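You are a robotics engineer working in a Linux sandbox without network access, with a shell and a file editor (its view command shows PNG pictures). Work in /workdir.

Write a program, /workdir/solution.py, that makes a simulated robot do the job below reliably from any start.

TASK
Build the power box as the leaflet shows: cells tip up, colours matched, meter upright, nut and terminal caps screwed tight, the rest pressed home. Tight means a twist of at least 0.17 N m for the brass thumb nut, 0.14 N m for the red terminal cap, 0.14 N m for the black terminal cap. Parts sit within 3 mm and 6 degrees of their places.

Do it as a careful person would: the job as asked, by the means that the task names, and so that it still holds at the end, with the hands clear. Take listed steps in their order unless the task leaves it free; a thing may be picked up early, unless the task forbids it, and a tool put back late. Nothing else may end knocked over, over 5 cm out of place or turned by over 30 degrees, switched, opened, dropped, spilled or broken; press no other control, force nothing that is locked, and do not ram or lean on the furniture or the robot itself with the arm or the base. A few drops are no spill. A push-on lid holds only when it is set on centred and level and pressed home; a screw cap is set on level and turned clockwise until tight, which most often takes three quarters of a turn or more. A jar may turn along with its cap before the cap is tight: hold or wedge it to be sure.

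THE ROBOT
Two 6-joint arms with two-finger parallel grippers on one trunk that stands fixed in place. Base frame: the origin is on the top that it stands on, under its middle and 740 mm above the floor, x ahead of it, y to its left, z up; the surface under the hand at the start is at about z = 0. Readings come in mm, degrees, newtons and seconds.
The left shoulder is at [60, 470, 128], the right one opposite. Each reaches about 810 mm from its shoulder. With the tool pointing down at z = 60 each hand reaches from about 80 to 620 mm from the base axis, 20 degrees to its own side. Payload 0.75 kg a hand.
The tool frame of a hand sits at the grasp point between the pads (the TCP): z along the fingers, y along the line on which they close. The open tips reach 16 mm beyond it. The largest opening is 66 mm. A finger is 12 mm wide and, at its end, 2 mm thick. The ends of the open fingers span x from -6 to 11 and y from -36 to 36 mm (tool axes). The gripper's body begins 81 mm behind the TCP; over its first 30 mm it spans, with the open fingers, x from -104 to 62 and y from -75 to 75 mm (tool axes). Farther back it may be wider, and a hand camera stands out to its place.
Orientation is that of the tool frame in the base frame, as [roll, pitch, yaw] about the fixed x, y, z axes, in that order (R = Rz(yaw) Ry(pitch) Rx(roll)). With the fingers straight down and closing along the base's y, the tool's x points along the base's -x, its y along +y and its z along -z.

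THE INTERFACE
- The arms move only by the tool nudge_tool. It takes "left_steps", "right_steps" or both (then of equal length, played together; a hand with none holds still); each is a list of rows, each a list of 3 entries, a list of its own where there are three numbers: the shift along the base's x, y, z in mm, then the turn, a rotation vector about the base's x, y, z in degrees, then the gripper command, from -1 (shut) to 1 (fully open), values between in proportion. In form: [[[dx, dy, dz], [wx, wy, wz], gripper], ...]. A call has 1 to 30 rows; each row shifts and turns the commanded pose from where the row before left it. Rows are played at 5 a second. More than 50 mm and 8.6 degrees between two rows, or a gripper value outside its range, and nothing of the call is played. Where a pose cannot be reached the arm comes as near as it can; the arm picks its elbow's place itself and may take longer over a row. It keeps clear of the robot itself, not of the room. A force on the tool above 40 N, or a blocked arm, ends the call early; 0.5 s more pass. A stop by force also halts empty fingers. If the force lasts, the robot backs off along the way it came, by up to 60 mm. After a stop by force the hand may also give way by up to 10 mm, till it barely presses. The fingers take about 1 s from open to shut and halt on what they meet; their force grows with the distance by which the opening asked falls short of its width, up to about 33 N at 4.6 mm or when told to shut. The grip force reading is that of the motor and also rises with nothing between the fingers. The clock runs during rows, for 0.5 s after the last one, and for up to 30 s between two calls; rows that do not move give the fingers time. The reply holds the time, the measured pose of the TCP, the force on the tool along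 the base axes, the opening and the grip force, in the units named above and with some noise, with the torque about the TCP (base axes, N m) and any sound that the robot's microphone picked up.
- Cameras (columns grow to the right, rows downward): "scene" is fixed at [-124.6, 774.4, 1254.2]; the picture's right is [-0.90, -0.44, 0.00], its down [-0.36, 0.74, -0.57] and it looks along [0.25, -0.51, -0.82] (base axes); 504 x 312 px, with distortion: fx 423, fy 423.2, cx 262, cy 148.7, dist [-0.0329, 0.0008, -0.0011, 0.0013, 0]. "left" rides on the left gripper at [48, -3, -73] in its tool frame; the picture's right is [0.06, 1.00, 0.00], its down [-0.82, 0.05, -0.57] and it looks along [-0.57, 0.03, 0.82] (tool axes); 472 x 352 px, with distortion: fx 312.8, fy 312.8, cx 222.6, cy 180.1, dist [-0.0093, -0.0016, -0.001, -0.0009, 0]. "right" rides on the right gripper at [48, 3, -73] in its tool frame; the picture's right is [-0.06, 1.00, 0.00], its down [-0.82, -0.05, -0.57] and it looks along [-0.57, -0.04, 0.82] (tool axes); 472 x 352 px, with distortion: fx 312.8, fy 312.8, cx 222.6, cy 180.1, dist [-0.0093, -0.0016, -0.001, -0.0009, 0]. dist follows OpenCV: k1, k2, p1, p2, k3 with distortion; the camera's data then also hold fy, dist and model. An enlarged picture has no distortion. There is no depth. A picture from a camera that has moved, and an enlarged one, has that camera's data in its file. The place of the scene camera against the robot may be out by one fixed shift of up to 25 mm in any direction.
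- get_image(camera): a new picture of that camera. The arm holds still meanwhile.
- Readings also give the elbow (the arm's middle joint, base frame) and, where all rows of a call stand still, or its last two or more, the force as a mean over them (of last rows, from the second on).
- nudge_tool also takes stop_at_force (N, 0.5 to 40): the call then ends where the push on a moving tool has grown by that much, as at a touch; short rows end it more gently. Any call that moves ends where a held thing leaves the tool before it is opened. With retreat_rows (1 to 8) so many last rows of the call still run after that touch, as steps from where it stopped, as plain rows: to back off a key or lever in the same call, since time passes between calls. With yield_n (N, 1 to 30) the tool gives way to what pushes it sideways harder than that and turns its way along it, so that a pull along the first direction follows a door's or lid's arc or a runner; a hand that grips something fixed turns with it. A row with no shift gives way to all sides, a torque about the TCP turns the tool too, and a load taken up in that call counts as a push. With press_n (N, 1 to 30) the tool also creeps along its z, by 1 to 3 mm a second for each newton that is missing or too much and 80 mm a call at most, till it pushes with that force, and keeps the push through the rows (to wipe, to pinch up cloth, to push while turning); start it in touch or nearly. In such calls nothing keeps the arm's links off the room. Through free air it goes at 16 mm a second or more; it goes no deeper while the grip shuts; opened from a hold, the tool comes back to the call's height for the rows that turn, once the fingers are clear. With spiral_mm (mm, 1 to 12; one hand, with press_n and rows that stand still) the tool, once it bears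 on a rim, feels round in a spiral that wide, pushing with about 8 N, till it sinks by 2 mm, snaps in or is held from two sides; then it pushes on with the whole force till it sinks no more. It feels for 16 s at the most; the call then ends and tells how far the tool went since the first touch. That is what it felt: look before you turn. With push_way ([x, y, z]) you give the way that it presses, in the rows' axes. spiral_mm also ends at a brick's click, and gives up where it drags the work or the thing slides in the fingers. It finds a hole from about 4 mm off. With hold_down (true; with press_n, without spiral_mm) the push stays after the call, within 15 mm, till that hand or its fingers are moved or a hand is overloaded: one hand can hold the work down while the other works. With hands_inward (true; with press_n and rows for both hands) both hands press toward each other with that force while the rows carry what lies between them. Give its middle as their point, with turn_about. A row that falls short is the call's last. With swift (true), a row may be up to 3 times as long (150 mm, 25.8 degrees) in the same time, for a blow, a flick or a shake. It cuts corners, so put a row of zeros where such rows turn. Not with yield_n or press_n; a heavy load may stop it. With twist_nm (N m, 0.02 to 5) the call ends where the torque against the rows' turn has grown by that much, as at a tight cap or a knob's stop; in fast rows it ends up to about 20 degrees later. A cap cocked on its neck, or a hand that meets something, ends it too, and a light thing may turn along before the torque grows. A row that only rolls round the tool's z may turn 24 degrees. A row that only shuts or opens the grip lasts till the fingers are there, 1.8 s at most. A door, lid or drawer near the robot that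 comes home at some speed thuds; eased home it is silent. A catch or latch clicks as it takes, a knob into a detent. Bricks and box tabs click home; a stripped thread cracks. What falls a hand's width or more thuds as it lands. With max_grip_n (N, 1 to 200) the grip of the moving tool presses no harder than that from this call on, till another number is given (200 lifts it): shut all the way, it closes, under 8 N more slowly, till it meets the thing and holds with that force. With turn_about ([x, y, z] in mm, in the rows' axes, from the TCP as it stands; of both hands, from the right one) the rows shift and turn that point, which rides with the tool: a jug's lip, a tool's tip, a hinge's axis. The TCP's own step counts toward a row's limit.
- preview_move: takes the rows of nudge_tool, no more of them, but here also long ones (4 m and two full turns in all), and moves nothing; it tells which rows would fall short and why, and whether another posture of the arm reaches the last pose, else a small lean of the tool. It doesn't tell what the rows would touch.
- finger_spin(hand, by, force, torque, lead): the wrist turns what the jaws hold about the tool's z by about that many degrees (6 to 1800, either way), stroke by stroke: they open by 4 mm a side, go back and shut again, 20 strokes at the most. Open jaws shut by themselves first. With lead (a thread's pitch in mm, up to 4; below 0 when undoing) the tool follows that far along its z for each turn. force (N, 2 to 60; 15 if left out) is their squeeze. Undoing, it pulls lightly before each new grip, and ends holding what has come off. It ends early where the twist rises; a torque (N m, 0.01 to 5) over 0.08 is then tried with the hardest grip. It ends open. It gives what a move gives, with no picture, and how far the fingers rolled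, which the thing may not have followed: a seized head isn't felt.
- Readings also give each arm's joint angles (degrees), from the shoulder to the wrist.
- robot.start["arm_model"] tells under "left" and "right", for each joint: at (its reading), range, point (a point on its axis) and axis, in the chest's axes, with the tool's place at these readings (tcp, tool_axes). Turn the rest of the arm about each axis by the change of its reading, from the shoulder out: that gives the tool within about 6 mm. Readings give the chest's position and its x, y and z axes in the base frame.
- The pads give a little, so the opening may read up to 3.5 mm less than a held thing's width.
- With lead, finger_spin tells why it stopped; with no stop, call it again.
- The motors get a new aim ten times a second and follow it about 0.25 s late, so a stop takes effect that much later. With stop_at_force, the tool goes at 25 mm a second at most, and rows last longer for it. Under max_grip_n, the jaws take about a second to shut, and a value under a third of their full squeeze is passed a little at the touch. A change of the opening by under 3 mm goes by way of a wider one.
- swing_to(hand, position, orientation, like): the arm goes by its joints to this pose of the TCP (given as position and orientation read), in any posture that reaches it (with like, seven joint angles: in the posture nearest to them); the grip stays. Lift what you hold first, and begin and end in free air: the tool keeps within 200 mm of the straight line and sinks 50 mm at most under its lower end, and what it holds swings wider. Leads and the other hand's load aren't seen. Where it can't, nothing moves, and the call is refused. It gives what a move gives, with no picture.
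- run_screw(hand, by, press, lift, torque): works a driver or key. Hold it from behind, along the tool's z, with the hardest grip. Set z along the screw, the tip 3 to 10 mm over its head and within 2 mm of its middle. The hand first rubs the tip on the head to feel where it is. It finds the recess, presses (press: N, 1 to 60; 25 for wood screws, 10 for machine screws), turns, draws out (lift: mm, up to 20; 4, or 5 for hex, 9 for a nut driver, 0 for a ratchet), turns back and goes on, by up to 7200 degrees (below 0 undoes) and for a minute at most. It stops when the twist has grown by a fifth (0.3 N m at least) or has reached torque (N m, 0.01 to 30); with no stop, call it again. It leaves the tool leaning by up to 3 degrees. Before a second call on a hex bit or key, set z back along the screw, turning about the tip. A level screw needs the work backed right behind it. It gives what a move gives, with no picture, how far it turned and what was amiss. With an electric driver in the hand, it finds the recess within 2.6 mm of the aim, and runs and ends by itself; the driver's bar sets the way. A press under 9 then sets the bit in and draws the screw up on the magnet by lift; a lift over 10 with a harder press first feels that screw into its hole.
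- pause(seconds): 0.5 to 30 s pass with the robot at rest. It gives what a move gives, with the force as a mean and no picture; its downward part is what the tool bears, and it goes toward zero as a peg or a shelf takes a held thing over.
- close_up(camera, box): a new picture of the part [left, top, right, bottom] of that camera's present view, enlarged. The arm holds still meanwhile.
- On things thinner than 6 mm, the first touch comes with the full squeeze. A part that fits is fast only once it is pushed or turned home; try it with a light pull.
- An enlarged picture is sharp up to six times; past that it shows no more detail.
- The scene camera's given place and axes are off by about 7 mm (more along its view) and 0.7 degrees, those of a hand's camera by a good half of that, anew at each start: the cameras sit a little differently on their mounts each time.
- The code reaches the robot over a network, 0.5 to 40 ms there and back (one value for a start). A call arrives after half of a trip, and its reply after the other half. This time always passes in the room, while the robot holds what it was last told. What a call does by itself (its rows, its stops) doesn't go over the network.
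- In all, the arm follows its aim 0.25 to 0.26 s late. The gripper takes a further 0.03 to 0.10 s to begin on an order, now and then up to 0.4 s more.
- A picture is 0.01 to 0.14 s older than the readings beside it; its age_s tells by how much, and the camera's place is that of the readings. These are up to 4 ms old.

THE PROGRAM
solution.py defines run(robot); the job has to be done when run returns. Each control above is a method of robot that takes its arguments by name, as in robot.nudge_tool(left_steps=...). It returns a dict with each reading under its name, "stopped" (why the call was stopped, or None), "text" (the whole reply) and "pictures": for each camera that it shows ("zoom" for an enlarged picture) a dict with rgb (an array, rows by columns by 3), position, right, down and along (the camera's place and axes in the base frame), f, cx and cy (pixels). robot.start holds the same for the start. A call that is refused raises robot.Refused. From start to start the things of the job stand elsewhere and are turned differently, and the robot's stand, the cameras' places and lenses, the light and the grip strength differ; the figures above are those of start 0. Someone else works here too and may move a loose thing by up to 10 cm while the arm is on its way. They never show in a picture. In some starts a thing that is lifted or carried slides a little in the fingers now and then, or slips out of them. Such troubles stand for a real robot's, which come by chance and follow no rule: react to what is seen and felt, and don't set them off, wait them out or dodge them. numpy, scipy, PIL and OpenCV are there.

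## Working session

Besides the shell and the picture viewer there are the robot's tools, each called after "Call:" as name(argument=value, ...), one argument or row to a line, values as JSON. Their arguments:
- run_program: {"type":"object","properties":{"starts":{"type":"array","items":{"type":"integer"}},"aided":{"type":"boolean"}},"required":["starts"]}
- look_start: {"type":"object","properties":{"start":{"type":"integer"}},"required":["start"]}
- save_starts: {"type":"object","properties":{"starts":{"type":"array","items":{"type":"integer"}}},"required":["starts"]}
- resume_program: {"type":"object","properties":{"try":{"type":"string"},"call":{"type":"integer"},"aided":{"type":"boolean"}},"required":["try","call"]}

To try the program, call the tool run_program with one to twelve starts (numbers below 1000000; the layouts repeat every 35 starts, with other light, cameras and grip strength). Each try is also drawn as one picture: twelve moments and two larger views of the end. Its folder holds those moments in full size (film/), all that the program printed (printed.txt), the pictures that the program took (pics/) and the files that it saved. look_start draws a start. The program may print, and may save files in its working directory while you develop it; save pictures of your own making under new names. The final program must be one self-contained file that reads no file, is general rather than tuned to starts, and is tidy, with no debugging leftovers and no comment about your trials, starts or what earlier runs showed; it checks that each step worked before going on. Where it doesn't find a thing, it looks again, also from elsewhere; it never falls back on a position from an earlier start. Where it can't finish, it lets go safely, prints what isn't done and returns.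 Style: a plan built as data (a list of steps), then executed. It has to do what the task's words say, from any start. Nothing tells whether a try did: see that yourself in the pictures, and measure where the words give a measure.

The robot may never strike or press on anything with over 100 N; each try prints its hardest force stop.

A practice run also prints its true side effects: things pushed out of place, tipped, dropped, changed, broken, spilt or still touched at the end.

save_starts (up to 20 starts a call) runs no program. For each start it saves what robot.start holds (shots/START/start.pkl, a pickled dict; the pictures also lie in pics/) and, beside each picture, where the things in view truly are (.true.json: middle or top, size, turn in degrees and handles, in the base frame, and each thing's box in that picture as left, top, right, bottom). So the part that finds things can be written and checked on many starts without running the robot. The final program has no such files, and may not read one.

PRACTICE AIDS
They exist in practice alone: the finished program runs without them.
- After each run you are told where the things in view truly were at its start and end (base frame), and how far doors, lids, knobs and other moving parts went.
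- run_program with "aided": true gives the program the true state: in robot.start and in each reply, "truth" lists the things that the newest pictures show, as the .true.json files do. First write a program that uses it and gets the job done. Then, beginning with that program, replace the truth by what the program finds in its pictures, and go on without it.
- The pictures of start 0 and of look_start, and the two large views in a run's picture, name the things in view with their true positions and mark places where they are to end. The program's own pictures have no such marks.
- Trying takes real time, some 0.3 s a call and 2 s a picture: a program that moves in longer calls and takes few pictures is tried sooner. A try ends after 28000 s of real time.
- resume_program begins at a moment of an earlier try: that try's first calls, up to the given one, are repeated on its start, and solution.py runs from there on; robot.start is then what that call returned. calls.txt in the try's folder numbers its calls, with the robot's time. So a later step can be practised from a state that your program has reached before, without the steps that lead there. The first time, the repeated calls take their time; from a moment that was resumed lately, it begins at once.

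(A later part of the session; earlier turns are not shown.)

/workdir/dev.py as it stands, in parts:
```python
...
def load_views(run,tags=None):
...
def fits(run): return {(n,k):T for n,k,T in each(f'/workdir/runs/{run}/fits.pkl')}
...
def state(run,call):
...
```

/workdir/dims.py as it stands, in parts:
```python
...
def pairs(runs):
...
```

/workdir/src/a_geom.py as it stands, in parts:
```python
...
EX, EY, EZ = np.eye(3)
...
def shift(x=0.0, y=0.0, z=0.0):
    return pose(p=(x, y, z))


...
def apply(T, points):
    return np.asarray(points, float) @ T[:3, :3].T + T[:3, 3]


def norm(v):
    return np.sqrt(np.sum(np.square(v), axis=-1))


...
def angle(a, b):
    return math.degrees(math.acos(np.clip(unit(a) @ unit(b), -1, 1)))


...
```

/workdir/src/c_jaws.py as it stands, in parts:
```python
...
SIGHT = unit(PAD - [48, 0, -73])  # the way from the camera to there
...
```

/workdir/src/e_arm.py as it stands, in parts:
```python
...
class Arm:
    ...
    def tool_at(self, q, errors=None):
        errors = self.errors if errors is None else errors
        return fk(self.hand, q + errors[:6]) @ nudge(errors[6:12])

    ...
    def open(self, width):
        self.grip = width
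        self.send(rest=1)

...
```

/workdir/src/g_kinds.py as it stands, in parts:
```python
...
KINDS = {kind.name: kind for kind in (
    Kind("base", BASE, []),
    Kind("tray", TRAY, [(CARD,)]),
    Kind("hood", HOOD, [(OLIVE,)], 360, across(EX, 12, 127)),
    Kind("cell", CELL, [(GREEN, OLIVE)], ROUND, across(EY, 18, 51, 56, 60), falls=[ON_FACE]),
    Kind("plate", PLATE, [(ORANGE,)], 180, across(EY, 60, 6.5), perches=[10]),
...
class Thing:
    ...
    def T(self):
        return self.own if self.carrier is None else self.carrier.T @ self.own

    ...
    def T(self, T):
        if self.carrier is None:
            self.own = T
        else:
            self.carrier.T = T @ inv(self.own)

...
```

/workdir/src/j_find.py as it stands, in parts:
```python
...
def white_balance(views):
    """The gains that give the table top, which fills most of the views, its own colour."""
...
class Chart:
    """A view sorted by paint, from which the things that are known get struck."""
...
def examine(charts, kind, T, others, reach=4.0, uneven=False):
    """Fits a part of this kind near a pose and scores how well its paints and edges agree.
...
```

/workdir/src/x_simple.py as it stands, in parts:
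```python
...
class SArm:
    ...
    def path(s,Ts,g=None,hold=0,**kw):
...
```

```bash
cd /workdir && cat src/h_bench.py src/i_route.py
```

```text
# ---------------------------------------------------------------- what stands on the table, and moving among it

ROBOT_BODY = np.concatenate([
    Shape(disc(0, 0, 104, 0, 30), disc(0, 0, 80, 30, 70), disc(-10, 0, 60, 70, 250), disc(-40, 0, 70, 250, 500)).cloud[::3],
    *[Shape(disc(x, y, 200, 0, 20), disc(x, y, 130, 20, 150)).cloud[::2] for x, y, _ in SHOULDER.values()]])


class Bench:
    def __init__(self, arms):
        self.arms, self.things = arms, []
        self.clutter, self.doubtful = np.zeros((0, 3)), np.zeros((0, 3))
        self.low, self.high = np.array([-120.0, -570.0]), np.array([700.0, 700.0])

    def named(self, name):
        return [thing for thing in self.things if thing.kind.name == name]

    def standing(self, *without):
        held = [arm.held for arm in self.arms if arm.held]
        return [thing for thing in self.things if thing not in without and thing not in held and thing.carrier not in held]

    def bodies(self, *without):
        return [(thing.shape, thing.T) for thing in self.standing(*without)]

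    def cloud(self, *without):
        clouds = [apply(T, shape.cloud) for shape, T in self.bodies(*without)]
        return np.concatenate([ROBOT_BODY, self.clutter, *clouds]).astype(np.float32)

    def clear_around(self, thing, margin):
        """Forgets the unknown clutter next to a part, which is most likely the part itself."""
        level = self.clutter * [1, 1, 0] + thing.middle * EZ
        self.clutter = self.clutter[thing.shape.distance(apply(inv(thing.T), level)) > margin]

    def elbow_room(self, thing):
        return norm(self.cloud(thing) - thing.middle - 15 * EZ).min()

    def floors(self, view, pixel):
        """The heights at which a part that shows at a pixel may rest, the likeliest first."""
        eye, ray, place = view.camera[:3, 3], view.rays([pixel]), view.on_level(pixel, 20)
        large = [(shape, T) for shape, T in self.bodies() if shape.radius > 45 and shape is not TRAY]
        top = eye[2] + render(large, eye, ray)[0][0] * ray[0, 2]
        for tray in self.named("tray"):
            edge, holder = TRAY.distance(apply(inv(tray.T), [[*place[:2], tray.T[2, 3] + z] for z in (2.5, 16)]))
            if edge < 0:
                return [5] if holder > 4 else [5, 20]
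        return [0] if top < 0 else [0, 20, 35] if top < 40 else [0, top]

    def uneven(self, place):
        return any(shape.distance(apply(inv(T), [place]))[0] < 35 for shape, T in self.bodies() if shape in (TRAY, BASE))

    def indoors(self, points):
        """How far points keep from the walls."""
        return np.minimum(points[..., :2] - self.low, self.high - points[..., :2]).min(-1)

    def room(self, cloud, tool, opening, load=None):
        """The least distance, up to 30 mm, between the gripper with its load (shape, hold) and the cloud."""
        lowest = lowest_point(tool, load)
        near = cloud[(cloud[:, 2] > lowest - 30) & (np.abs(cloud[:, 0] - tool[0, 3]) < 240)
                     & (np.abs(cloud[:, 1] - tool[1, 3]) < 240)]
        local = apply(inv(tool), near)
        room = gripper_distance(local, opening).min(initial=30.0)
        if load:
            local = apply(inv(load[1]), local)
            room = load[0].distance(local[norm(local - load[0].middle) < load[0].radius + 30]).min(initial=room)
        return room

    def arm_room(self, cloud, arm, q):
        elbow, wrist, _ = links(arm.hand, q)
        tool, high = arm.tool_at(q), cloud[cloud[:, 2] > wrist[2] - 75]
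        along = np.clip((high - wrist) @ unit(elbow - wrist), 0, FOREARM)
        forearm = norm(high - wrist - np.outer(along, unit(elbow - wrist))).min(initial=99.0) - 45
        walls, floor = self.indoors(apply(tool, BODY_CORNERS)).min(), lowest_point(tool, arm.load) + 5
        return min(self.room(cloud, tool, max(arm.opening, arm.grip), arm.load), forearm, walls, floor, trunk_room(tool))

    def travel(self, arm, goal, rest=0, first=()):
        """Takes the arm to a joint position, over whatever stands in the way."""
        for other in self.arms:
            if other is not arm and not other.parked and goal is not arm.home:
                self.travel(other, other.home)
        if not arm.held and arm.grip < arm.opening - 5 and lowest_point(arm.tool) < 150:
            arm.open(arm.grip)
        cloud, start = self.cloud(), first[-1] if len(first) else arm.q
        ends = [(arm.tool_at(q), self.arm_room(cloud, arm, q)) for q in (arm.q, goal)]
        choices = []
        for swerve, level in itertools.product((0, 20, 40), (0, 70, 100, 130, 160, 190, 230, 290)):
            up, down = [start, *raised(arm, start, level)], [goal, *raised(arm, goal, level)]
            detour = [(up[-1] + down[-1]) / 2 + np.eye(6)[0] * swerve * arm.side] if swerve else []
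            stations = [*first, *up[1:], *detour, *down[::-1]]
            aims = np.vstack([arm.q, arm.timetable(stations), goal])
            slack = np.inf
            for q in np.vstack([(aims[:-2] + aims[1:-1] + aims[2:]) / 3, (aims[:-2] + aims[1:-1]) / 2]):
                tool = arm.tool_at(q)
                need = min(18, *(room - 4 + 0.3 * norm(tool[:2, 3] - T[:2, 3]) for T, room in ends))
                slack = min(slack, self.arm_room(cloud, arm, q) - need)
                if slack < -14:
                    break
            choices.append((slack - swerve / 10, stations))
            if slack >= 0:
                break
        slack, stations = max(choices, key=lambda choice: choice[0])
        LOG("  travel", arm.hand, goal, "level", level, swerve, "slack", slack)  #DBG
        if slack < -14:
            raise Failed(f"no free way for the {arm.hand} arm")
        arm.parked = False
        arm.follow(stations, 0.6 if arm.held else 1.0, rest)
        arm.parked = goal is arm.home

    def hover(self, arm, tool, least):
        """The nearest pose, at least so far from a tool pose, that is well clear of everything:
        over it with a load, and else behind it."""
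        cloud, way = self.cloud(), EZ if arm.held else -tool[:3, 2]
        poses = [shift(*(way * distance)) @ tool for distance in np.arange(least, least + 130, 10)]
        poses = poses[:1] + [T for T in poses[1:] if arm.leeway(arm.joints_for(T)) > -4]
        return max(poses, key=lambda T: min(self.room(cloud, T, max(arm.opening * bool(arm.held), arm.grip), arm.load), 10))


def lowest_point(tool, load=None):
    points = [TIP_CORNERS, BODY_CORNERS] + ([apply(load[1], load[0].corners)] if load else [])
    return (np.concatenate(points) @ tool[2, :3]).min() + tool[2, 3]


def raised(arm, q, level):
    """Joint positions that lift the tool from q till its lowest point is at a level, leaning it if need be."""
    tool, stations = arm.tool_at(q), []
    height = level - lowest_point(tool, arm.load)
    outward = arm.outward(tool[:3, 3])
    leans = np.array([about(rot(outward * lean), tool[:3, 3]) @ tool for lean in sorted(range(-30, 60, 3), key=abs)])
    for up in np.linspace(0, height, int(height / 45) + 2)[1:] if height > 3 else ():
        options = arm.joints_for(shift(z=up) @ leans)
        stations += list(options[(arm.leeway(options) > -4) & (np.abs(options - q).max(1) < 90)][:1])
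    return stations


# ---------------------------------------------------------------- choosing hands, grasps and places to change grip

Leg = namedtuple("Leg", "cost arm pick width target release last", defaults=[None] * 6)

LEG_COST = 25.0


class Stop:
    """A pose of a part, with the cost of each grasp of it for each arm. Care tells how much accuracy counts there."""

    def __init__(self, bench, thing, T, care, opening, toll=0.0):
        self.bench, self.thing, self.T, self.opening = bench, thing, T, opening
        self.grasps, self.checked = thing.kind.grasps, set()
        up = self.grasps.poses[..., :3, :].swapaxes(-1, -2) @ T[2, :3]
        height = up[..., 3] + T[2, 3] - min(apply(T, thing.shape.corners)[:, 2].min(), 0)
        tips, body = (height + (up[..., :3] @ corners.T).min(-1) for corners in (TIP_CORNERS, BODY_CORNERS))
        tips -= np.abs(up[..., 1]) * (self.grasps.widths[:, None] + opening) / 2
        some = (np.abs(up[..., 1]) < 0.55) & (up[..., 2] < -0.42) & (tips > 0.3) & (body > 8)
        tools = T @ self.grasps.poses[some]
        lean, slant = (np.degrees(np.arccos(np.clip(-tools[:, 2, :3] @ way, -1, 1))) for way in (EZ, SIGHT))
        walls = bench.indoors(tools[:, None, :3, 3] + BODY_CORNERS @ tools[:, :3, :3].swapaxes(1, 2)).min(1)
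        trunk = trunk_room(tools)
        toll = (toll + care * (lean ** 2 / 300 + np.maximum(slant - 50, 0) ** 2 / 150) + 30 * tools[:, 2, 1] ** 2
                + np.maximum(25 - trunk, 0) ** 2 / 15)
        self.costs = np.full((2, *some.shape), np.inf, np.float32)
        for costs, arm in zip(self.costs, bench.arms):
            q = arm.joints_for(tools)
            left = np.minimum(arm.leeway(q), arm.leeway(arm.joints_for(shift(z=45) @ tools)) + 2)
            stretch = 1 / np.sin(np.radians(np.clip(q[:, 2] - ELBOW_BEND, 1, 90))) - 1
            cost = (toll + 7 * care * stretch + np.maximum(10 - left, 0) ** 2 / 25 + np.maximum(35 - q[:, 4], 0) / 5
                    + np.abs(q[:, 5]) / 60)
            costs[some] = np.where((left > 0) & (walls > 10) & (trunk > -4), cost, np.inf)
        self.best = self.costs.min(-1)

    def check(self, family, cloud):
        """Adds the cost of tight room to a family of grasps; tells whether that was still to do."""
        if family in self.checked:
            return False
        self.checked.add(family)
        opening = min(self.grasps.widths[family] + self.opening, WIDEST)
        for spin in np.flatnonzero(np.isfinite(self.costs[:, family]).any(0)):
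            room = self.bench.room(cloud, self.T @ self.grasps.poses[family, spin], opening)
            self.costs[:, family, spin] += 30 / (1 + room) if room > 0 else 30 - 25 * room if room > -3 else np.inf
        self.best[:, family] = self.costs[:, family].min(-1)
        return True

    def grasp(self, hand, family):
        return self.grasps.poses[family, self.costs[hand, family].argmin()]


def free_places(bench, thing):
    """Some well spread places on the table with room around them."""
    grid = np.stack(np.meshgrid(np.arange(100, 480, 15.0), np.arange(-400, 401, 15.0)), -1).reshape(-1, 2)
    room = cKDTree(np.vstack([bench.cloud(thing), bench.doubtful])[:, :2]).query(grid)[0] - norm(thing.shape.high[:2])
    wishes = [thing.middle[:2], (190, 0), *[(x, y * side) for side in (1, -1)
                                            for x, y in ((150, 90), (300, 130), (170, 220), (360, 330))]]
    best = {np.argmax(np.minimum(room, 65) - norm(grid - wish) / 4 - 1000 * (room < 15)) for wish in wishes}
    return [(grid[i], room[i]) for i in best if room[i] >= 15]


def places_aside(bench, thing, crowded):
    """A few poses to which a thing could be moved to make room around a crowded one, the best first."""
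    block = Shape(box(0, 0, *2 * thing.shape.high[:2], 0, thing.shape.high[2]))

    def room(T, points):
        return block.distance(apply(inv(T), points * [1, 1, 0] + thing.middle * EZ))

    others = np.vstack([bench.cloud(thing), bench.doubtful[room(thing.T, bench.doubtful) > 35]])
    others, freed = others[room(thing.T, others) < 240], apply(crowded.T, crowded.shape.cloud)
    choices = []
    for way, turn in itertools.product(square(0, 8, 18).reshape(-1, 2), (0, -15, 15)):
        T = shift(*way) @ about(rz(turn), thing.middle) @ thing.T
        T[2, 3] -= apply(T, thing.shape.corners)[:, 2].min()
        free, gained = min(room(T, others).min(), 25), min(room(T, freed).min(), 70)
        if free > 8 and gained > room(thing.T, freed).min() + 12:
            choices.append((gained + free - norm(way) / 10 - abs(turn) / 10, T))
    return [T for _, T in sorted(choices, key=lambda choice: -choice[0])[:40:5]]


def next_leg(bench, thing, goal, shunned=(), without=()):
    """The first carry of the cheapest way to a goal pose. Shunned are the arms and tool poses of picks that failed."""
    kind, cloud = thing.kind, bench.cloud(thing, *without)

    def search(stops, most):
        stops = [start, end, *stops]
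        while True:
            table = np.array([stop.best for stop in stops]).reshape(len(stops), -1)
            carry = LEG_COST + np.tile(kind.grasps.costs, 2) + np.repeat([3.0 * arm.parked for arm in bench.arms],
                                                                        len(kind.grasps.costs))
            cost, routes = np.where(np.arange(len(stops)) == 0, 0.0, np.inf), [[] for _ in stops]
            for _ in range(most):
                lifted = cost[:, None] + table
                laid = lifted.min(0) + carry + table
                sources, ways = lifted.argmin(0), laid.argmin(1)
                routes = [routes[sources[way]] + [(sources[way], way, to)] if laid[to, way] < cost[to] else routes[to]
                          for to, way in enumerate(ways)]
                cost = np.minimum(cost, laid.min(1))
            route = [(stops[a], *divmod(way, len(kind.grasps.costs)), stops[b]) for a, way, b in routes[1]]
            if not any([stop.check(family, cloud) for a, _, family, b in route for stop in (a, b)]):
                return cost[1], route

    start, end = Stop(bench, thing, thing.T, 1, 10), Stop(bench, thing, goal, 3, 3)
    for arm, tool in shunned:
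        alike = np.einsum("...ij,ij", (thing.T @ kind.grasps.poses)[..., :3, :3], tool[:3, :3]) > 2.8
        start.costs[bench.arms.index(arm)] += 12 * alike
        start.best = start.costs.min(-1)
    cost, route = search([], 1)
    if cost > 2 * LEG_COST + 25:
        stops = []
        for (place, room), R in itertools.product(free_places(bench, thing), kind.stands):
            toll = 60 / room + 20 * (kind.round and R is not UPRIGHT)
            for yaw in range(0, kind.period if R is UPRIGHT else 360, 30):
                stops.append(Stop(bench, thing, kind.resting(rz(yaw) @ R, *place), 1, 12, toll))
        cost, route = search(stops, 4)
    LOG("route", kind.name, "%.0f" % cost, [(HANDS[h], PS(a.T @ a.grasp(h, f)), PS(b.T @ b.grasp(h, f))) for a, h, f, b in route])  #DBG
    DBG["route"] = cost, route  #DBG
    if not route:
        return Leg(np.inf)
    _, hand, family, target = route[0]
    return Leg(cost, bench.arms[hand], start.grasp(hand, family), kind.grasps.widths[family], target.T,
               target.grasp(hand, family), target is end)
```

```bash
cd /workdir && ./py v.py 2 030_145:155,155n 030_153:194,194n; cat v.py | head -30; cat rng; cat km.py; cat st; cat ends
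```

```text
exec(open('/workdir/dev.py').read())
ims=[]
for a in sys.argv[2:]:
    r,ns=a.split(':');ov=not ns.endswith('n');ims+=show(r.replace('_','_start'),[int(n) for n in ns.rstrip('n').split(',')],ret=True,overlay=ov)
c=int(sys.argv[1]);sheet(ims,c,w=min(1400,472*c))
#!/bin/bash
# rng RUN_START from to : log by call numbers; Q=1 drops calls
f=/workdir/runs/${1/_/_start}/log.txt
awk -v a=$2 -v b=$3 '$1>=a&&$1<=b' $f | sed -E 's/ +(left|right) joints allow[^]]*\]//g; s/> nudge_ \{.(l|r)(eft|ight)_steps.: /> \1{/; s/ \/? ?stops so far.*//; s/ +/ /g; s/^ ?([0-9]+) [0-9.]+ /\1 /' | awk '/ settle /{s=1;next} s&&/ > /&&!/STOP|heard/{s=0;next} {s=0;print}' | grep -v -E "${X:-witness}" | awk -v q=${Q:-0} '!(q&&/ > /&&!/STOP|heard/)' | cut -c1-${W:-170}
exec(open('/workdir/dev.py').read())
def data(name):
    out=[];st=[s for s in PLAN if s.part==name][-1]
    for d in sorted(glob.glob('runs/02[789]_*')):
        run=os.path.basename(d);n=None;e=None;part=None
        for l in open(d+'/log.txt'):
            w=l.split()
            if '=====' in l: part=' '.join(w[4:])
            if part!=name: continue
            if 'locate' in l: ln=int(w[w.index('view')+1])
            if 'between view' in l: n=int(w[4]);n0=ln
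            if 'sight view' in l: s=int(w[4])
            if 'entered' in l: e=np.array(l.split('[')[1].split('|')[0].split(),float);s0=s;nn=(n0,n)
        if e is None: continue
        n0,n=nn;F=fits(run);v,v2=load_views(run,lambda d,k:k in(n,s0))
        if (n0,name) in F and F[n,name][2,2]>.9: out.append((v,F[n0,name],F[n,name],F[s0,st.onto][:3,:3]@e,v2.arm.tool_at(v2.q)[:3,:3],v.arm.tool_at(v.q)[:3,:3]))
    return out
def test(D,shape,label=None,zs=.7,reaches=(10,6,3)):
    r=[]
    for v,T0,T,e,R2,R1 in D:
        f=fit([v],shape,T0,spread((10,10,zs),(1,1,12)),reaches=reaches,start=slid(v,shape,T0,2)[0] if label else T,pitch=5)
        e=e+R2@R1.T@(f.T-T)[:3,3];ray=R2@SIGHT
        r.append([*(rz(-heading(ray))@e),f.T[2,3],f.score,angle(f.T[:3,2],EZ)])
    r=np.array(r)
    if label: print(label,len(r),'mean',r.mean(0),'sd',r.std(0))
    return r.mean(0)
def model(colour,d,lo,hi,top,h,bot):
    return Shape(disc(0,0,d,lo,hi,colour,.3),disc(0,0,top,h-.1,h,colour),disc(0,0,bot,0,.1,colour))
if __name__=='__main__':
    for name,col,p in (('knob',ORANGE,[22,1.2,16.3,18.8,18,18.8]),('red cap',RED,[24.6,2,18,20.5,20,20.5]),('black cap',BLACK,[24.6,2,18,20.5,20,20.5])):
        if name not in sys.argv[1:]: continue
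        D=data(name);p=np.array(p,float)
        for s in (1,1.015,1.03,1.045): test(D,model(col,*p*s),(name,s))
        for s in (1.02,1.035,1.05): test(D,model(col,*p*[s,1,1,1,1,1]),(name,'d',s))
        for s in (1.02,1.035,1.05): test(D,model(col,*p*[s,1,1,s,1,s]),(name,'all d',s))
#!/bin/bash
# st RUNPREFIX : one line a step: taps, troubles
for d in runs/$1*; do echo -n "${d#runs/}: "; awk '/=====/{printf "| %s%s@%s ",substr($5,1,3),substr($6,1,1),$1} /SUNK/{printf "t"} /spiralled/{printf "S"} / put /{printf "P"} /PRESSED/{printf "p"} / stroke [0-9]+ /{printf "w"} / survey /{printf "?"} /heard: pop/{printf "(pop)"} /heard: thud/{printf "(thud)"} /crack/{printf "(CRACK)"} /passed its limit/&&!/TROUBLE|GAVE/{printf "(F)"} /TROUBLE/{s=$0;sub(/.*TROUBLE (the )?/,"",s);printf "[%s:%s]",$1,substr(s,1,ENVIRON["W"]?ENVIRON["W"]:26)} /GAVE UP/{printf "GAVEUP"} /CAPPED/{printf "CAPPED"} /CRASH/{printf "CRASH"} /RESEAT/{printf "RESEAT"} /BINDS/{printf "BINDS"} /CHECKED/{printf "C"} END{print " end@"$1}' $d/log.txt; done
#!/bin/bash
for d in runs/$1*; do echo -n "${d#*start}:"; grep -h ' END ' $d/log.txt | ./py -c "
import sys
l=sys.stdin.read()
print(l.count('snap')-l.count('pop'),end=' ')"; done; echo
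```

View /tmp/a.png

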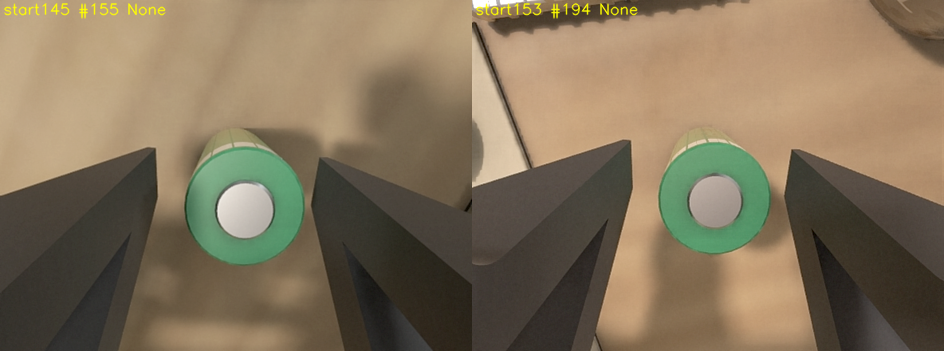

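```bash
cd /workdir && cat src/j_find.py | sed -n 1,130p
```

```text
# ---------------------------------------------------------------- finding things in pictures

def among(*colours):
    """A table that tells of each paint whether it is one of these."""
    return np.isin(np.arange(UNSEEN + 1), [PAINTS.index(colour) for colour in colours])


def paint_credits():
    """By paint expected (last row: just outside a thing) and paint seen: the credit won and the credit at stake."""
    won, stake = np.eye(UNSEEN + 2, UNSEEN + 1), np.ones((UNSEEN + 2, UNSEEN + 1))
    for expected, seen, credit in ((GREEN, OLIVE, 0.9), (BLACK, WHITE, 0.6), (WHITE, BLACK, 0.4), (WHITE, CARD, 0.5),
                                   (RED, ORANGE, 0.3), (ORANGE, RED, 0.3), (ORANGE, YELLOW, 0.3), (YELLOW, ORANGE, 0.4),
                                   (BLUE, BLACK, 0.6), (GREEN, BLACK, 0.4), (OLIVE, BLACK, 0.4), (CARD, WOOD, 0.3),
                                   (GREEN, CARD, 0.4)):
        won[PAINTS.index(expected), PAINTS.index(seen)] = credit
    stake[:PAINTS.index(BLACK), PAINTS.index(WHITE)] = 0.3  # glints and lettering
    stake[-1] = 0.6 * ~GROUND
    won[UNSEEN], stake[UNSEEN] = 0.5 * among(*NEUTRAL), 0.5  # bare metal
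    stake[:, UNSEEN] = 0
    return won, stake


GROUND = among(WOOD, CARD)
SHADES = {GREY: (), BLACK: (BLUE,), None: (), OLIVE: (OLIVE, GREEN), ORANGE: (ORANGE, RED)}
CREDIT, STAKE = paint_credits()
MIRROR_CREDIT = CREDIT + 0.5 * np.outer([*among(WHITE), 0], among(WOOD))  # polished faces show the table
FACE = square(0, 32, 0.5)
Patch = namedtuple("Patch", "colours pixel area cut")
Match = namedtuple("Match", "T score share")


def white_balance(views):
    """The gains that give the table top, which fills most of the views, its own colour."""
    rgb = np.concatenate([view.smooth[::5, ::5][view.hidden[::5, ::5] == 0] for view in views])
    light, hue = tone(rgb)[:, 0], tone(rgb)[:, 1:]
    wood = (hue > [0.12, 0.26]).all(1) & (light > 4)
    for width in (0.12, 0.07):
        wood = (norm(hue - np.median(hue[wood], 0)) < width) & (light > 4)
    return WOOD / np.median(rgb[wood & (light >= np.percentile(light[wood], 40))], 0)


def grown(mask, pixels):
    return cv2.dilate(mask.astype(np.uint8), cv2.getStructuringElement(cv2.MORPH_ELLIPSE, (2 * pixels + 1,) * 2)) > 0


class Chart:
    """A view sorted by paint, from which the things that are known get struck."""

    def __init__(self, view, known=()):
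        self.view, self.eye = view, view.camera[:3, 3]
        self.paints = np.where(view.hidden, UNSEEN, paint(view.smooth * view.arm.gains)).astype(np.uint8)
        self.fringe = grown(np.pad(view.hidden[1:-1, 1:-1], 1, constant_values=1), 3)
        for shape, T in known:
            self.strike(shape, T)

    def at(self, pixels):
        return cv2.remap(self.paints, pixels.astype(np.float32), None, cv2.INTER_NEAREST, borderValue=UNSEEN)

    def strike(self, shape, T):
        """Blanks a thing out; of one so large that a part may lie on it, only the paints that may be its own."""
        corners = self.view.project(apply(T, shape.corners))
        (left, top), (right, bottom) = np.clip([corners.min(0) - 9, corners.max(0) + 9], 0, self.view.size).astype(int)
        part = self.paints[top:bottom, left:right]
        if not part.size:
            return
        rays = self.view.rays(np.dstack(np.meshgrid(range(left, right, 2), range(top, bottom, 2))) + 0.5)
        depth, hit, _ = shape.cast(apply(inv(T), self.eye), rays.reshape(-1, 3) @ T[:3, :3])
        for colour in {prism.colour for prism in shape.prisms} - {CARD}:
            covered = np.isfinite(depth) & np.array([prism.colour == colour for prism in shape.prisms])[hit]
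            covered = cv2.resize(covered.reshape(rays.shape[:2]).astype(np.uint8), part.shape[::-1])
            own = among(*NEUTRAL, *SHADES.get(colour, PAINTS) if shape.radius > 45 else PAINTS)
            part[grown(covered, int(1.5 + 2 * self.view.scale(T[:3, 3]))) & own[part]] = UNSEEN

    def patches(self, colours):
        """Each patch of these colours: its middle pixel, its area in square mm, and whether the view cuts it."""
        mask = cv2.erode(among(*colours)[self.paints].astype(np.uint8), np.ones((2, 2)))
        bridge = int(1 + 3 * self.view.scale(self.view.on_level(self.view.size / 2, 20)))
        v, u = np.nonzero(mask)
        owner = cv2.connectedComponents(grown(mask, bridge).astype(np.uint8))[1][v, u] - 1
        counts = np.bincount(owner)
        middles = np.column_stack([np.bincount(owner, u), np.bincount(owner, v)]) / counts[:, None] - 0.5
        return [Patch(colours, pixel, count / self.view.scale(self.view.on_level(pixel, 20)) ** 2, cut > 0.03 * count)
                for pixel, count, cut in zip(middles, counts, np.bincount(owner, self.fringe[v, u]))]

    def match(self, shape, T, reach, patch=None):
        """Slides a body by up to reach mm to where its paints agree best, after laying its marks on a patch.
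        Gives the pose, the agreement from 0 to 1, and the share of the body that is in view."""
        view, middle = self.view, apply(T, shape.middle)
        scale, centre = view.scale(middle), view.project(middle)
        stride = max(1.0, shape.radius * scale / 17)
        half, slack = int(1.2 * shape.radius * scale / stride) + 5, int(reach * scale / stride) + 1
        if not np.all(np.abs(centre - view.size / 2) < view.size / 2 + half * stride / 2):
            return Match(T, 0.0, 0.0)
        grid = square(centre, half, stride)
        depth, colour, _ = render([(shape, T)], self.eye, view.rays(grid.reshape(-1, 2)))
        inside, expected = np.isfinite(depth).reshape(grid.shape[:2]), paint(colour).reshape(grid.shape[:2])
        expected[grown(inside, 5) & ~grown(inside, 1)] = UNSEEN + 1
        marked = among(*patch.colours)[np.minimum(expected, UNSEEN)] if patch else inside
        if not marked.any():
            return Match(T, 0.0, 0.0)
        centre = centre + patch.pixel - grid[marked].mean(0) if patch else centre
        counted = expected != UNSEEN
        seen = np.lib.stride_tricks.sliding_window_view(self.at(square(centre, half + slack, stride)), inside.shape)
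        pairs = expected[counted].astype(np.intp) * (UNSEEN + 1) + seen[:, :, counted]
        credit = MIRROR_CREDIT if shape is CHARGER else CREDIT
        scores = credit.take(pairs).sum(-1) / (STAKE.take(pairs).sum(-1) + 0.1 * inside.sum())
        row, column = np.unravel_index(scores.argmax(), scores.shape)
        place = view.on_level(centre + (np.array([column, row]) - slack) * stride, middle[2])
        return Match(shift(*(place - middle)) @ T, 1.1 * scores.max(), np.mean(seen[row, column][inside] != UNSEEN))


def guesses(charts, kind, patch, floors):
    """The poses of a part whose paints best explain a patch of the first chart, each with what speaks against it beforehand."""
    matches = []
    for (rank, R), floor in itertools.product(enumerate(kind.rests), floors):
        place = charts[0].view.on_level(patch.pixel, apply(kind.resting(R, 0, 0, floor), kind.shape.middle)[2])
        doubt = 0.03 * rank + 0.02 * floors.index(floor) * (len(charts) == 1)
        for yaw in range(0, kind.period if abs(R[2, 2]) > 0.5 else 360, 10 if kind.shape.radius > 45 else 15):
            match = charts[0].match(kind.shape, kind.resting(rz(yaw) @ R, *place[:2], floor), kind.shape.radius / 5, patch)
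            score = np.mean([match.score] + [chart.match(kind.shape, match.T, 4).score for chart in charts[1:]])
            matches.append(((rank, floor, yaw // 60), (score - 2 * doubt, doubt, match.T)))
    best, rivals = dict(sorted(matches, key=lambda entry: entry[1][0])), Counter()
    for (rank, _, _), (score, doubt, T) in sorted(best.items(), key=lambda entry: -entry[1][0]):
        yield score - 0.05 * rivals[rank] - 0.005 * sum(rivals.values()), doubt, kind, T
        rivals[rank] += 1


def examine(charts, kind, T, others, reach=4.0, uneven=False):
    """Fits a part of this kind near a pose and scores how well its paints and edges agree.
    Seen from several sides, it may also lie askew or at another height."""
```

```bash
cd /workdir && sed -n 130,160p src/j_find.py; cat dev.py | head -60; for r in 028 029 030; do echo $r; cat runs/${r}_*/log.txt | awk '/=====/{p=$5} /SUNK cell/{c[$5]++} END{for(k=0;k<10;k++) printf "%d:%d ",k,c[k]; print ""}'; done
```

```text
    Seen from several sides, it may also lie askew or at another height."""
    views, shape, matches = [chart.view for chart in charts], kind.shape, []
    tilt = 3 if uneven or np.abs(T[2, :3]).max() < 0.996 else 1
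    trials = [(slid(views[0], shape, T, far, others)[0], spread((8 + reach, 8 + reach, 0.7 * tilt), (tilt, tilt, 12)), 0.0)
              for far in np.arange(reach, 0, -5)]
    if len(views) > 1:
        ray = views[0].camera[:3, 3] - apply(T, shape.middle)
        start = max((shift(*ray * rise / ray[2]) @ trials[0][0] for rise in range(-12, 25, 4)), key=lambda raised: sum(
            chart.match(shape, raised, 2).score + slid(chart.view, shape, raised, 3, others)[1] for chart in charts[1:]))
        trials += [(moved(start, shape.middle, np.array([0, 0, 0, *lean, 0])), spread(15, 15), 0.04)
                   for lean in ((0, 0), (18, 0), (-18, 0), (0, 18), (0, -18))]
    for start, prior, doubt in trials:
        found = fit(views, shape, T, prior, others, reaches=(14, 10, 6, 3) if doubt else (10, 6, 3), start=start, pitch=5)
        if kind.dial and found.score > 0.2:
            found = fit(views, shape, dialled(views[0], kind, found.T), prior, others, reaches=(5, 3), pitch=5)
        edges = found.score if len(views) == 1 else np.mean(
            [fit([view], shape, found.T, spread(0.5, 0.3), others, reaches=(5, 3), pitch=5).score for view in views])
        paints, share = np.mean([chart.match(shape, found.T, 0)[1:] for chart in charts], 0)
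        DBG.setdefault("alt", []).append((kind.name, found.T, paints, edges, share))  #DBG
        sunk = max(0.0, -4 - apply(found.T, shape.creases(10)[:, :3])[:, 2].min())
        matches.append(Match(found.T, 0.4 * paints + 0.6 * edges - doubt - sunk / 60, share))
    return max(matches, key=lambda match: match.score)


def fine_print(rgb):
    """The small detail of a picture of a face, which outlasts shadows and glare."""
    tones = tone(cv2.GaussianBlur(rgb, (0, 0), 1.4))
    return np.clip((tones - cv2.GaussianBlur(tones, (0, 0), 4)) * np.float32([1, 2, 1]), -0.3, 0.3) * (norm(FACE) < 14.5)[..., None]


@functools.lru_cache
import pickle,time,json,glob,os,sys
from PIL import Image
from plot import panel,grid
for f in ['head','x_debug']+sorted(os.path.basename(p)[:-3] for p in glob.glob('/workdir/src/[a-m]_*.py')):
    exec(compile(open(os.environ.get('SRC','/workdir/src')+f'/{f}.py').read(),f'src/{f}.py','exec'))
DBG['quiet']=True
def load_views(run,tags=None):
    out=[];f=open(f'/workdir/runs/{run}/views.pkl','rb');n=-1
    while True:
        try: d=pickle.load(f)
        except EOFError: return out
        n+=1
        if tags and not (d['tag'] in tags if not callable(tags) else tags(d,n)): continue
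        d['rgb']=cv2.imdecode(d['png'],1);v=View(d);v.number=n
        for k in('q','opening','hand','errors','given','call','tag'): setattr(v,k,d[k])
        v.bias=d.get('bias',np.eye(4));v.reading=d.get('reading',d['q'])
        v.arm=arm_of(v);v.arm.adopt(v);out.append(v)
def arm_of(v):
    a=Arm.__new__(Arm);a.hand=v.hand;a.errors=v.errors.copy();a.given_mount=v.given;a.bias=v.bias;a.q=v.q;a.opening=v.opening;a.side=1 if v.hand=='left' else -1;a.held=a.hold=None;a.grip=66;return a
def truth(n):
    seen={}
    for c in ['scene','left','right']:
        for t in json.load(open(f'/workdir/shots/{n if os.path.exists(f"/workdir/shots/{n}") else n%35}/pics/000_{c}.true.json'))['things']: seen[(t['name'],tuple(t['centre']))]=t
    return list(seen.values())
def sheet(ims,cols,out='/tmp/a.png',w=None):
    h=max(i.shape[0] for i in ims);ww=max(i.shape[1] for i in ims)
    M=np.zeros((h*((len(ims)+cols-1)//cols),ww*cols,3),np.uint8)
    for k,i in enumerate(ims): M[h*(k//cols):h*(k//cols)+i.shape[0],ww*(k%cols):ww*(k%cols)+i.shape[1]]=i
    if w: M=cv2.resize(M,None,fx=w/M.shape[1],fy=w/M.shape[1],interpolation=cv2.INTER_AREA)
    Image.fromarray(M).save(out)
def draw(view,shape,T,img=None,k=1,others=(),text=None,gamma=.7):
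    if img is None: img=cv2.resize((255*(view.rgb/255.)**gamma).astype(np.uint8),None,fx=k,fy=k)
    if text: cv2.putText(img,text,(3,14),0,.5,(255,255,0),1,cv2.LINE_AA)
    if shape is None: return img
    o=outline_of(view,shape,T,others,pitch=5)
    if len(o.points)==0: return img
    for p,s in zip((o.pixels(T)[0]+.5)*k-.5,o.signed):
        cv2.circle(img,(int(p[0]*16),int(p[1]*16)),10,(0,255,255) if s else (255,0,255),-1,cv2.LINE_AA,4)
    return img
S11=[0,1,2,3,4,7,10,14,20,27,29,30]
def bundle(build,par,free,obs,iters=8,reach=(8,6,4,4,3,3,3,3),sig=3.,priors=None):
    """obs: list of [views,T]"""
    par=dict(par);p0=dict(par);T0=[o[1].copy() for o in obs]
    for it in range(iters):
        rc=reach[min(it,len(reach)-1)]
        sh=build(**par);n=len(free);N=n+6*len(obs)
        shs=[build(**{**par,k:par[k]+1e-4}) for k in free]
        H=np.zeros((N,N));g=np.zeros(N);sc=[]
        for i,ob in enumerate(obs):
            vs,T=ob
            for v in vs:
                o=outline_of(v,sh,T,pitch=5)
                if len(o.points)<5: continue
                eye=apply(inv(T),v.camera[:3,3]);sp=1.5 ** round(math.log(max(5/v.scale(apply(T,sh.middle)),0.7),1.5))
                allp=sh.edges(eye,sp)[1]
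                from scipy.spatial import cKDTree
                idx=cKDTree(allp).query(o.points)[1]
                at,nrm,place,worth=o.seek(T,rc);w=max(.8,rc*.35)
                share=worth*np.exp(-.5*(place/w)**2);share*=(o.weight/(share.sum(1)+.25))[:,None]/w**2
                J=np.zeros((len(at),N))
028
0:72 1:4 2:0 3:0 4:0 5:0 6:0 7:0 8:0 9:0 
029
0:72 1:3 2:1 3:1 4:1 5:1 6:0 7:0 8:0 9:0 
030
0:74 1:2 2:2 3:2 4:2 5:2 6:2 7:2 8:2 9:1 
```

```bash
cd /workdir && grep -n "between view 155 " runs/030_start145/log.txt | cut -c1-100; grep -n "between view 194 " runs/030_start153/log.txt | cut -c1-100; ./st 030 | sed -E 's/\| (pla).*//' 
```

```text
227: 242  259.1   between view 155 0.78 1.0 [ 2.08 -2.14  0.22 -3.9  -3.55 11.83]
279: 301  310.5   between view 194 0.7 1.0 [-0.32 -0.18  1.91 -0.55 -0.55 -9.19]
030_start140: ?| cel@177 t| cel@213 t| cel@247 t| cel@281 [289:cell slipped out of the fi]?t| cel@327 t| cel@358 t
030_start141: ?| cel@136 t| cel@172 t| cel@211 t| cel@240 t| cel@267 t| cel@301 t
030_start145: ?| cel@161 t| cel@196 t| cel@231 tttttttttt[378:cell did not go in ]Pt| cel@423 t| cel@455 t| cel@489 t
030_start146: ?| cel@167 t| cel@197 t| cel@224 t| cel@255 t| cel@285 t| cel@320 t
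030_start147: ?| cel@188 t| cel@230 [246:cell slipped out of the fi]?t| cel@299 Pt| cel@346 t| cel@372 t| cel@406 t
030_start152: ?| cel@174 t| cel@201 t| cel@237 t| cel@271 t| cel@312 [327:cell slipped out of the fi]?t| cel@369 Pt
030_start153: ?| cel@202 t| cel@233 t| cel@262 t| cel@295 ttttttttt[423:cell has turned in the fin]Pt| cel@467 t| cel@500 t
030_start154: ?| cel@197 Pt| cel@244 t| cel@280 t| cel@315 t| cel@343 t| cel@383 t
030_start155: ?| cel@109 t| cel@137 t| cel@163 t| cel@191 t| cel@227 t| cel@265 t
030_start158: ?| cel@182 t| cel@212 t| cel@247 t| cel@283 t| cel@320 t| cel@355 P[376:cell is not where it was s]?Pt
030_start168: ?| cel@116 t| cel@146 t| cel@175 t| cel@208 t| cel@236 t| cel@273 t
030_start173: ?| cel@240 t| cel@276 t| cel@305 t| cel@338 t| cel@379 t| cel@421 t
```

```bash
cd /workdir && Q=1 W=190 ./rng 030_145 231 290 | head -50; echo; Q=1 W=190 ./rng 030_153 295 340 | head -40
```

```text
231 INSPECT cell view 150 0.59 122 [-0.2 0.3 2.5 | 1.2 -0.6 0.3]
231 TRUTH cell [-0.52 0.39 0. ] yaw -24.0 tilt 0 [20.0, 85.0] carrier [273.0, -79.0, 53.0] -85.0
231 ===== 2 cell
231 travel left [-56.22 -7.37 103.85 -20.38 113.98 -44.38] level 0 0 slack 11.12
233 travel left [-21.86 -12.8 119.31 -22.28 114.59 11.6 ] level 0 0 slack 12.0
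235 travel left [-20.59 3.2 97.56 -46.99 115.94 -88.7 ] level 0 0 slack 12.0
237 STUDY cell view 151 0.74 1.0 known 0.62 best cell 0.75 [ 0.07 -0.87 -0.54 0.11 0.24 4.06] [134.9 249.8 -0.4 | -0.2 0.7 2.2]
237 route cell 42 [('left', '[137.3 244.5 60.3 | -179.2 -18.0 107.0]', '[301.6 3.4 81.0 | -180.0 -17.9 -115.6]')]
237 travel left [-70.92 -2.4 120.85 0.44 81.61 -4.18] level 0 0 slack 5.88
239 locate cell view 154 0.76 1.0 known 0.75 best cell 0.82 [ 0.1 0.38 0.11 0.26 0.23 -10.4 ] [134.9 250.4 -0.3 | 0.0 0.9 -8.2]
242 between view 155 0.78 1.0 [ 2.08 -2.14 0.22 -3.9 -3.55 11.83]
243 gripped 16.8 of 18
243 travel left [ -55.12 25.22 67.15 -20.05 78.57 -122.92] level 70 0 slack 0.05
246 sight view 156 0.5 470 [-0.18 0.22 1.29 -0.25 -0.13 0.12] [278.3 -80.5 1.7 | 0.2 -0.2 -85.5]
246 travel left [ -55.11 25.22 71.83 -20.56 73.92 -121.19] level 0 0 slack 5.99
248 sight view 157 0.48 423 [ 0.13 0.01 -0.27 0.06 0.1 0.04] [278.4 -80.5 1.4 | 0.1 -0.1 -85.4]
249 gauge view 158 0.78 [-0.83 -0.08 -0.21 -0. -0.33 -1.63]
252 gauge view 159 0.87 [ 0. 0. 0. -0. -0.17 -0.38]
253 sight view 160 0.53 539 [-0.22 -0.19 -0.07 0.17 -0. -0.02] [278.2 -80.6 1.1 | 0.1 0.1 -85.5]
259 over [1.0 0.7 26.0 | 0.2 -0.4 -0.2] [0. 0.] 14.5
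259 TRUTH cell [26.12 -0.46 0. ] yaw -174.0 tilt 0 [20.0, 85.0] carrier [273.0, -79.0, 53.0] -85.0
260 sink 13.46 left 2.43 bearing 3.43
261 sink 2.43 left 2.32 bearing 5.4
262 SUNK cell 0 2.81 [-0.0 0.4 14.7 | -0.6 0.4 0.2] drift [0.14 0.47]
263 sink -7.81 left 1.03 bearing -11.53
264 gauge view 161 0.89 [-0. 0. -0.04 -0.06 -0.17 -0.5 ]
265 sight view 162 0.52 527 [ 0.45 -0.05 -0.16 -0.03 0.02 -0.14] [278.4 -80.6 1.0 | 0.1 0.0 -85.6]
269 over [1.7 -0.5 24.7 | 0.1 -0.7 -0.4] [ 0.7 -0.91] 14.5
269 TRUTH cell [26.12 -0.46 0. ] yaw -174.0 tilt 0 [20.0, 85.0] carrier [273.0, -79.0, 53.0] -85.0
270 sink 12.2 left 2.59 bearing 4.33
271 SUNK cell 1 2.55 [1.0 -0.2 14.9 | -0.3 -0.0 -0.4] drift [0.22 0.75]
272 sink -7.55 left 1.18 bearing -10.18
273 gauge view 163 0.9 [-0. 0. 0. 0. 0. -0.5]
274 sight view 164 0.52 539 [-0.09 -0.04 -0.22 -0. -0.02 0.09] [278.5 -80.7 0.8 | 0.1 0.0 -85.5]
282 over [0.1 1.4 23.6 | 0.1 -0.3 0.7] [-1.34 0.7 ] 14.5
282 TRUTH cell [ 3.03 -0.45 25. ] yaw 65.0 tilt 5 [45.0, 112.0] carrier [273.0, -79.0, 53.0] -85.0
283 sink 11.06 left 2.64 bearing 2.98
284 sink 2.64 left 2.63 bearing 5.82
285 SUNK cell 2 2.47 [-0.9 1.1 15.0 | -0.7 0.3 1.1] drift [0.48 0.4 ]
286 sink -7.47 left 0.65 bearing -10.2
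287 gauge view 165 0.89 [-0. -0. -0. -0.06 -0. -0.25]
288 sight view 166 0.5 537 [-0.1 0.02 0.25 0.01 0.01 -0.05] [278.3 -80.6 1.0 | 0.1 0.0 -85.6]

295 INSPECT cell view 192 0.59 123 [0.2 0.1 2.1 | 1.2 -0.9 -0.7]
295 TRUTH cell [-0.11 1.18 0. ] yaw 152.0 tilt 0 [20.0, 85.0] carrier [404.0, -24.0, 53.0] -104.0
295 ===== 3 cell
295 route cell 42 [('left', '[303.6 395.5 60.7 | 179.4 -18.0 167.0]', '[392.9 59.8 80.7 | 180.0 -18.0 -74.7]')]
295 travel left [-16.64 0.57 117.17 0.9 80.22 -3.61] level 0 0 slack 1.58
297 locate cell view 193 0.86 1.0 known 0.64 best cell 0.92 [ 0.47 -0.1 1.39 -0.15 0.25 -5.71] [298.5 397.2 1.4 | 0.4 0.1 -18.9]
301 between view 194 0.7 1.0 [-0.32 -0.18 1.91 -0.55 -0.55 -9.19]
302 gripped 17.0 of 18
302 travel left [ -47.6 22.12 71.83 -8.25 68.68 -151.02] level 100 0 slack 7.71
305 sight view 195 0.63 296 [0.55 0.31 0.29 0.07 0.01 0.03] [401.5 -26.8 0.3 | -0.0 0.1 -104.7]
305 travel left [ -47.56 22.78 75.64 -8.53 64.34 -150.2 ] level 0 0 slack 6.11
307 sight view 196 0.6 385 [-0.16 -0.11 0.09 -0.04 -0.02 0.01] [401.4 -26.9 0.4 | 0.0 0.0 -104.7]
308 gauge view 197 0.76 [-0.5 -0.04 -0.04 -0.06 3.5 1.5 ]
311 gauge view 198 0.81 [0.17 0. 0. 0.06 0.83 0.25]
312 sight view 199 0.53 406 [ 0.1 -0.19 -0.25 -0.14 -0.13 0.03] [401.6 -27.2 0.4 | 0.2 -0.1 -104.6]
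312 over [1.2 1.1 25.9 | 0.6 -0.3 -0.3] [0. 0.] 14.5
312 TRUTH cell [-1.84 0.13 23. ] yaw 16.0 tilt 4 [43.0, 109.0] carrier [404.0, -24.0, 53.0] -104.0
313 sink 13.37 left 6.78 bearing 6.28
314 SUNK cell 0 -1.73 [2.2 1.3 19.2 | -0.0 -0.2 -0.1] drift [2.13 1.23]
315 sink -5 left 0.42 bearing -11.88
316 gauge view 200 0.81 [-0. -0.17 0.04 0.06 -1.67 0.13]
317 sight view 201 0.54 423 [-0.16 0.04 0.06 0.09 0.02 0.03] [401.5 -27.1 0.3 | 0.1 0.0 -104.6]
325 over [1.3 0.1 25.3 | -0.6 1.0 -0.4] [-0.51 -0.32] 15.36
325 TRUTH cell [-1.6 -0.84 23. ] yaw 16.0 tilt 6 [43.0, 109.0] carrier [404.0, -24.0, 53.0] -104.0
326 sink 12.8 left 6.41 bearing 5.52
327 SUNK cell 1 -1.28 [2.2 0.2 18.8 | -1.1 1.1 -0.4] drift [2.52 0.42]
328 sink -5 left 1.62 bearing -10.18
329 gauge view 202 0.82 [-0. -0.04 -0. -0.06 -1. 0. ]
330 sight view 203 0.55 443 [ 0.2 0.38 0.11 0.05 0.02 -0.04] [401.6 -26.7 0.3 | 0.1 0.1 -104.6]
338 over [-1.1 -1.6 25.4 | -1.7 2.3 -0.1] [-0.84 -0.32] 15.36
338 TRUTH cell [-3.54 -1.33 23. ] yaw 16.0 tilt 9 [43.0, 110.0] carrier [404.0, -24.0, 53.0] -104.0
339 sink 12.85 left 6.66 bearing 5.79
340 SUNK cell 2 -1.63 [-1.1 -2.0 19.1 | -2.4 2.7 0.1] drift [-0.03 -1.41]
```

```bash
cd /workdir && cat > kc.py <<'E'
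exec(open('/workdir/dev.py').read())
rows=[]
for d in sorted(glob.glob('runs/029_*')+glob.glob('runs/030_*')):
    run=os.path.basename(d);part=None;pairs=[]
    for l in open(d+'/log.txt'):
        w=l.split()
        if '=====' in l: part=' '.join(w[4:])
        if part!='cell': continue
        if 'locate' in l: ln=int(w[w.index('view')+1])
        if 'between view' in l: pairs.append((ln,int(w[4])))
    F=fits(run);V={v.number:v for v in load_views(run,lambda d,k:k in [p[1] for p in pairs])}
    S=state(run) if 0 else None
    for n0,n in pairs:
        if (n0,'cell') not in F or F[n0,'cell'][2,2]<.99: continue
        v=V[n];T0=F[n0,'cell'];v.arm.gains=np.ones(3)
        try: v.arm.gains=white_balance([v])
        except Exception: pass
        if not np.isfinite(v.arm.gains).all(): v.arm.gains=np.ones(3)
        c=Chart(v);R=v.arm.tool_at(v.q)[:3,:3]
        ms=[examine([c],KINDS['cell'],shift(*R@SIGHT*f)@T0,[],2) for f in (0,-2,2)]
        slant=angle(apply(T0,[0,0,64])-v.camera[:3,3],-EZ)
        r=[slant,T0[2,3]]+[x for m in ms for x in (m.score,angle(m.T[:3,2],EZ),m.T[2,3]-T0[2,3],norm((m.T-ms[0].T)[:2,3]))]
        rows.append(r)
        b=np.argmax([m.score for m in ms])
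        if max(r[3],r[3+4*b])>2 or r[5+4*b]>1.2: print(run,n,b,np.round(r,2))
rows=np.array(rows);np.save('/tmp/kc.npy',rows);print(len(rows),rows.mean(0),rows.std(0));print(np.bincount(rows[:,[2,6,10]].argmax(1)))
E
time ./py kc.py 2>&1 | grep -v -i warn | tail -50
```

```text
  return _methods._mean(a, axis=axis, dtype=dtype,
  ret = um.true_divide(
029_start113 164 0 [26.26  5.23  0.47  3.3   0.62  0.    0.46  3.57  2.27  0.47  0.45  3.23 -1.09  0.81]
029_start115 98 1 [ 5.72 -0.48  0.41  2.88 -0.12  0.    0.46  2.33  2.5   1.66  0.37  1.79 -2.16  1.36]
029_start115 148 0 [49.83  5.03  0.56  2.41  0.59  0.    0.55  1.38  0.7   1.23  0.55  3.16 -0.48  2.04]
029_start119 102 1 [ 9.16  0.42  0.56  2.69  0.03  0.    0.71  3.03  2.    0.09  0.49  2.53 -1.86  0.19]
029_start119 166 1 [ 9.04  0.27  0.8   3.25  0.13  0.    0.87  3.56  1.89  0.55  0.48  2.72 -1.97  0.21]
029_start134 215 0 [45.77  5.12  0.59  2.22 -0.68  0.    0.58  2.28 -0.32  0.27  0.58  2.44 -1.16  0.7 ]
030_start145 155 1 [12.08 -0.3   0.69  4.56  0.22  0.    0.69  0.43  2.03  5.05  0.58  3.96 -1.83  0.47]
030_start146 191 2 [39.14  6.05  0.54  3.38  1.08  0.    0.48  3.1   2.04  1.03  0.55  3.08 -0.18  0.66]
030_start173 225 1 [24.1  -0.48  0.33  0.72 -0.02  0.    0.5   0.65  2.46  1.4   0.43  0.9  -0.9   0.77]
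144 [36.7   1.37  0.61  1.08  0.15  0.    0.62  1.17  0.97  0.41  0.57  1.05 -0.73  0.49] [12.28  1.76  0.09  0.62  0.61  0.    0.08  0.54  0.91  0.47  0.1   0.61  0.75  0.55]
[73 52 19]
real	0m9.581s
user	0m8.168s
sys	0m1.067s
```

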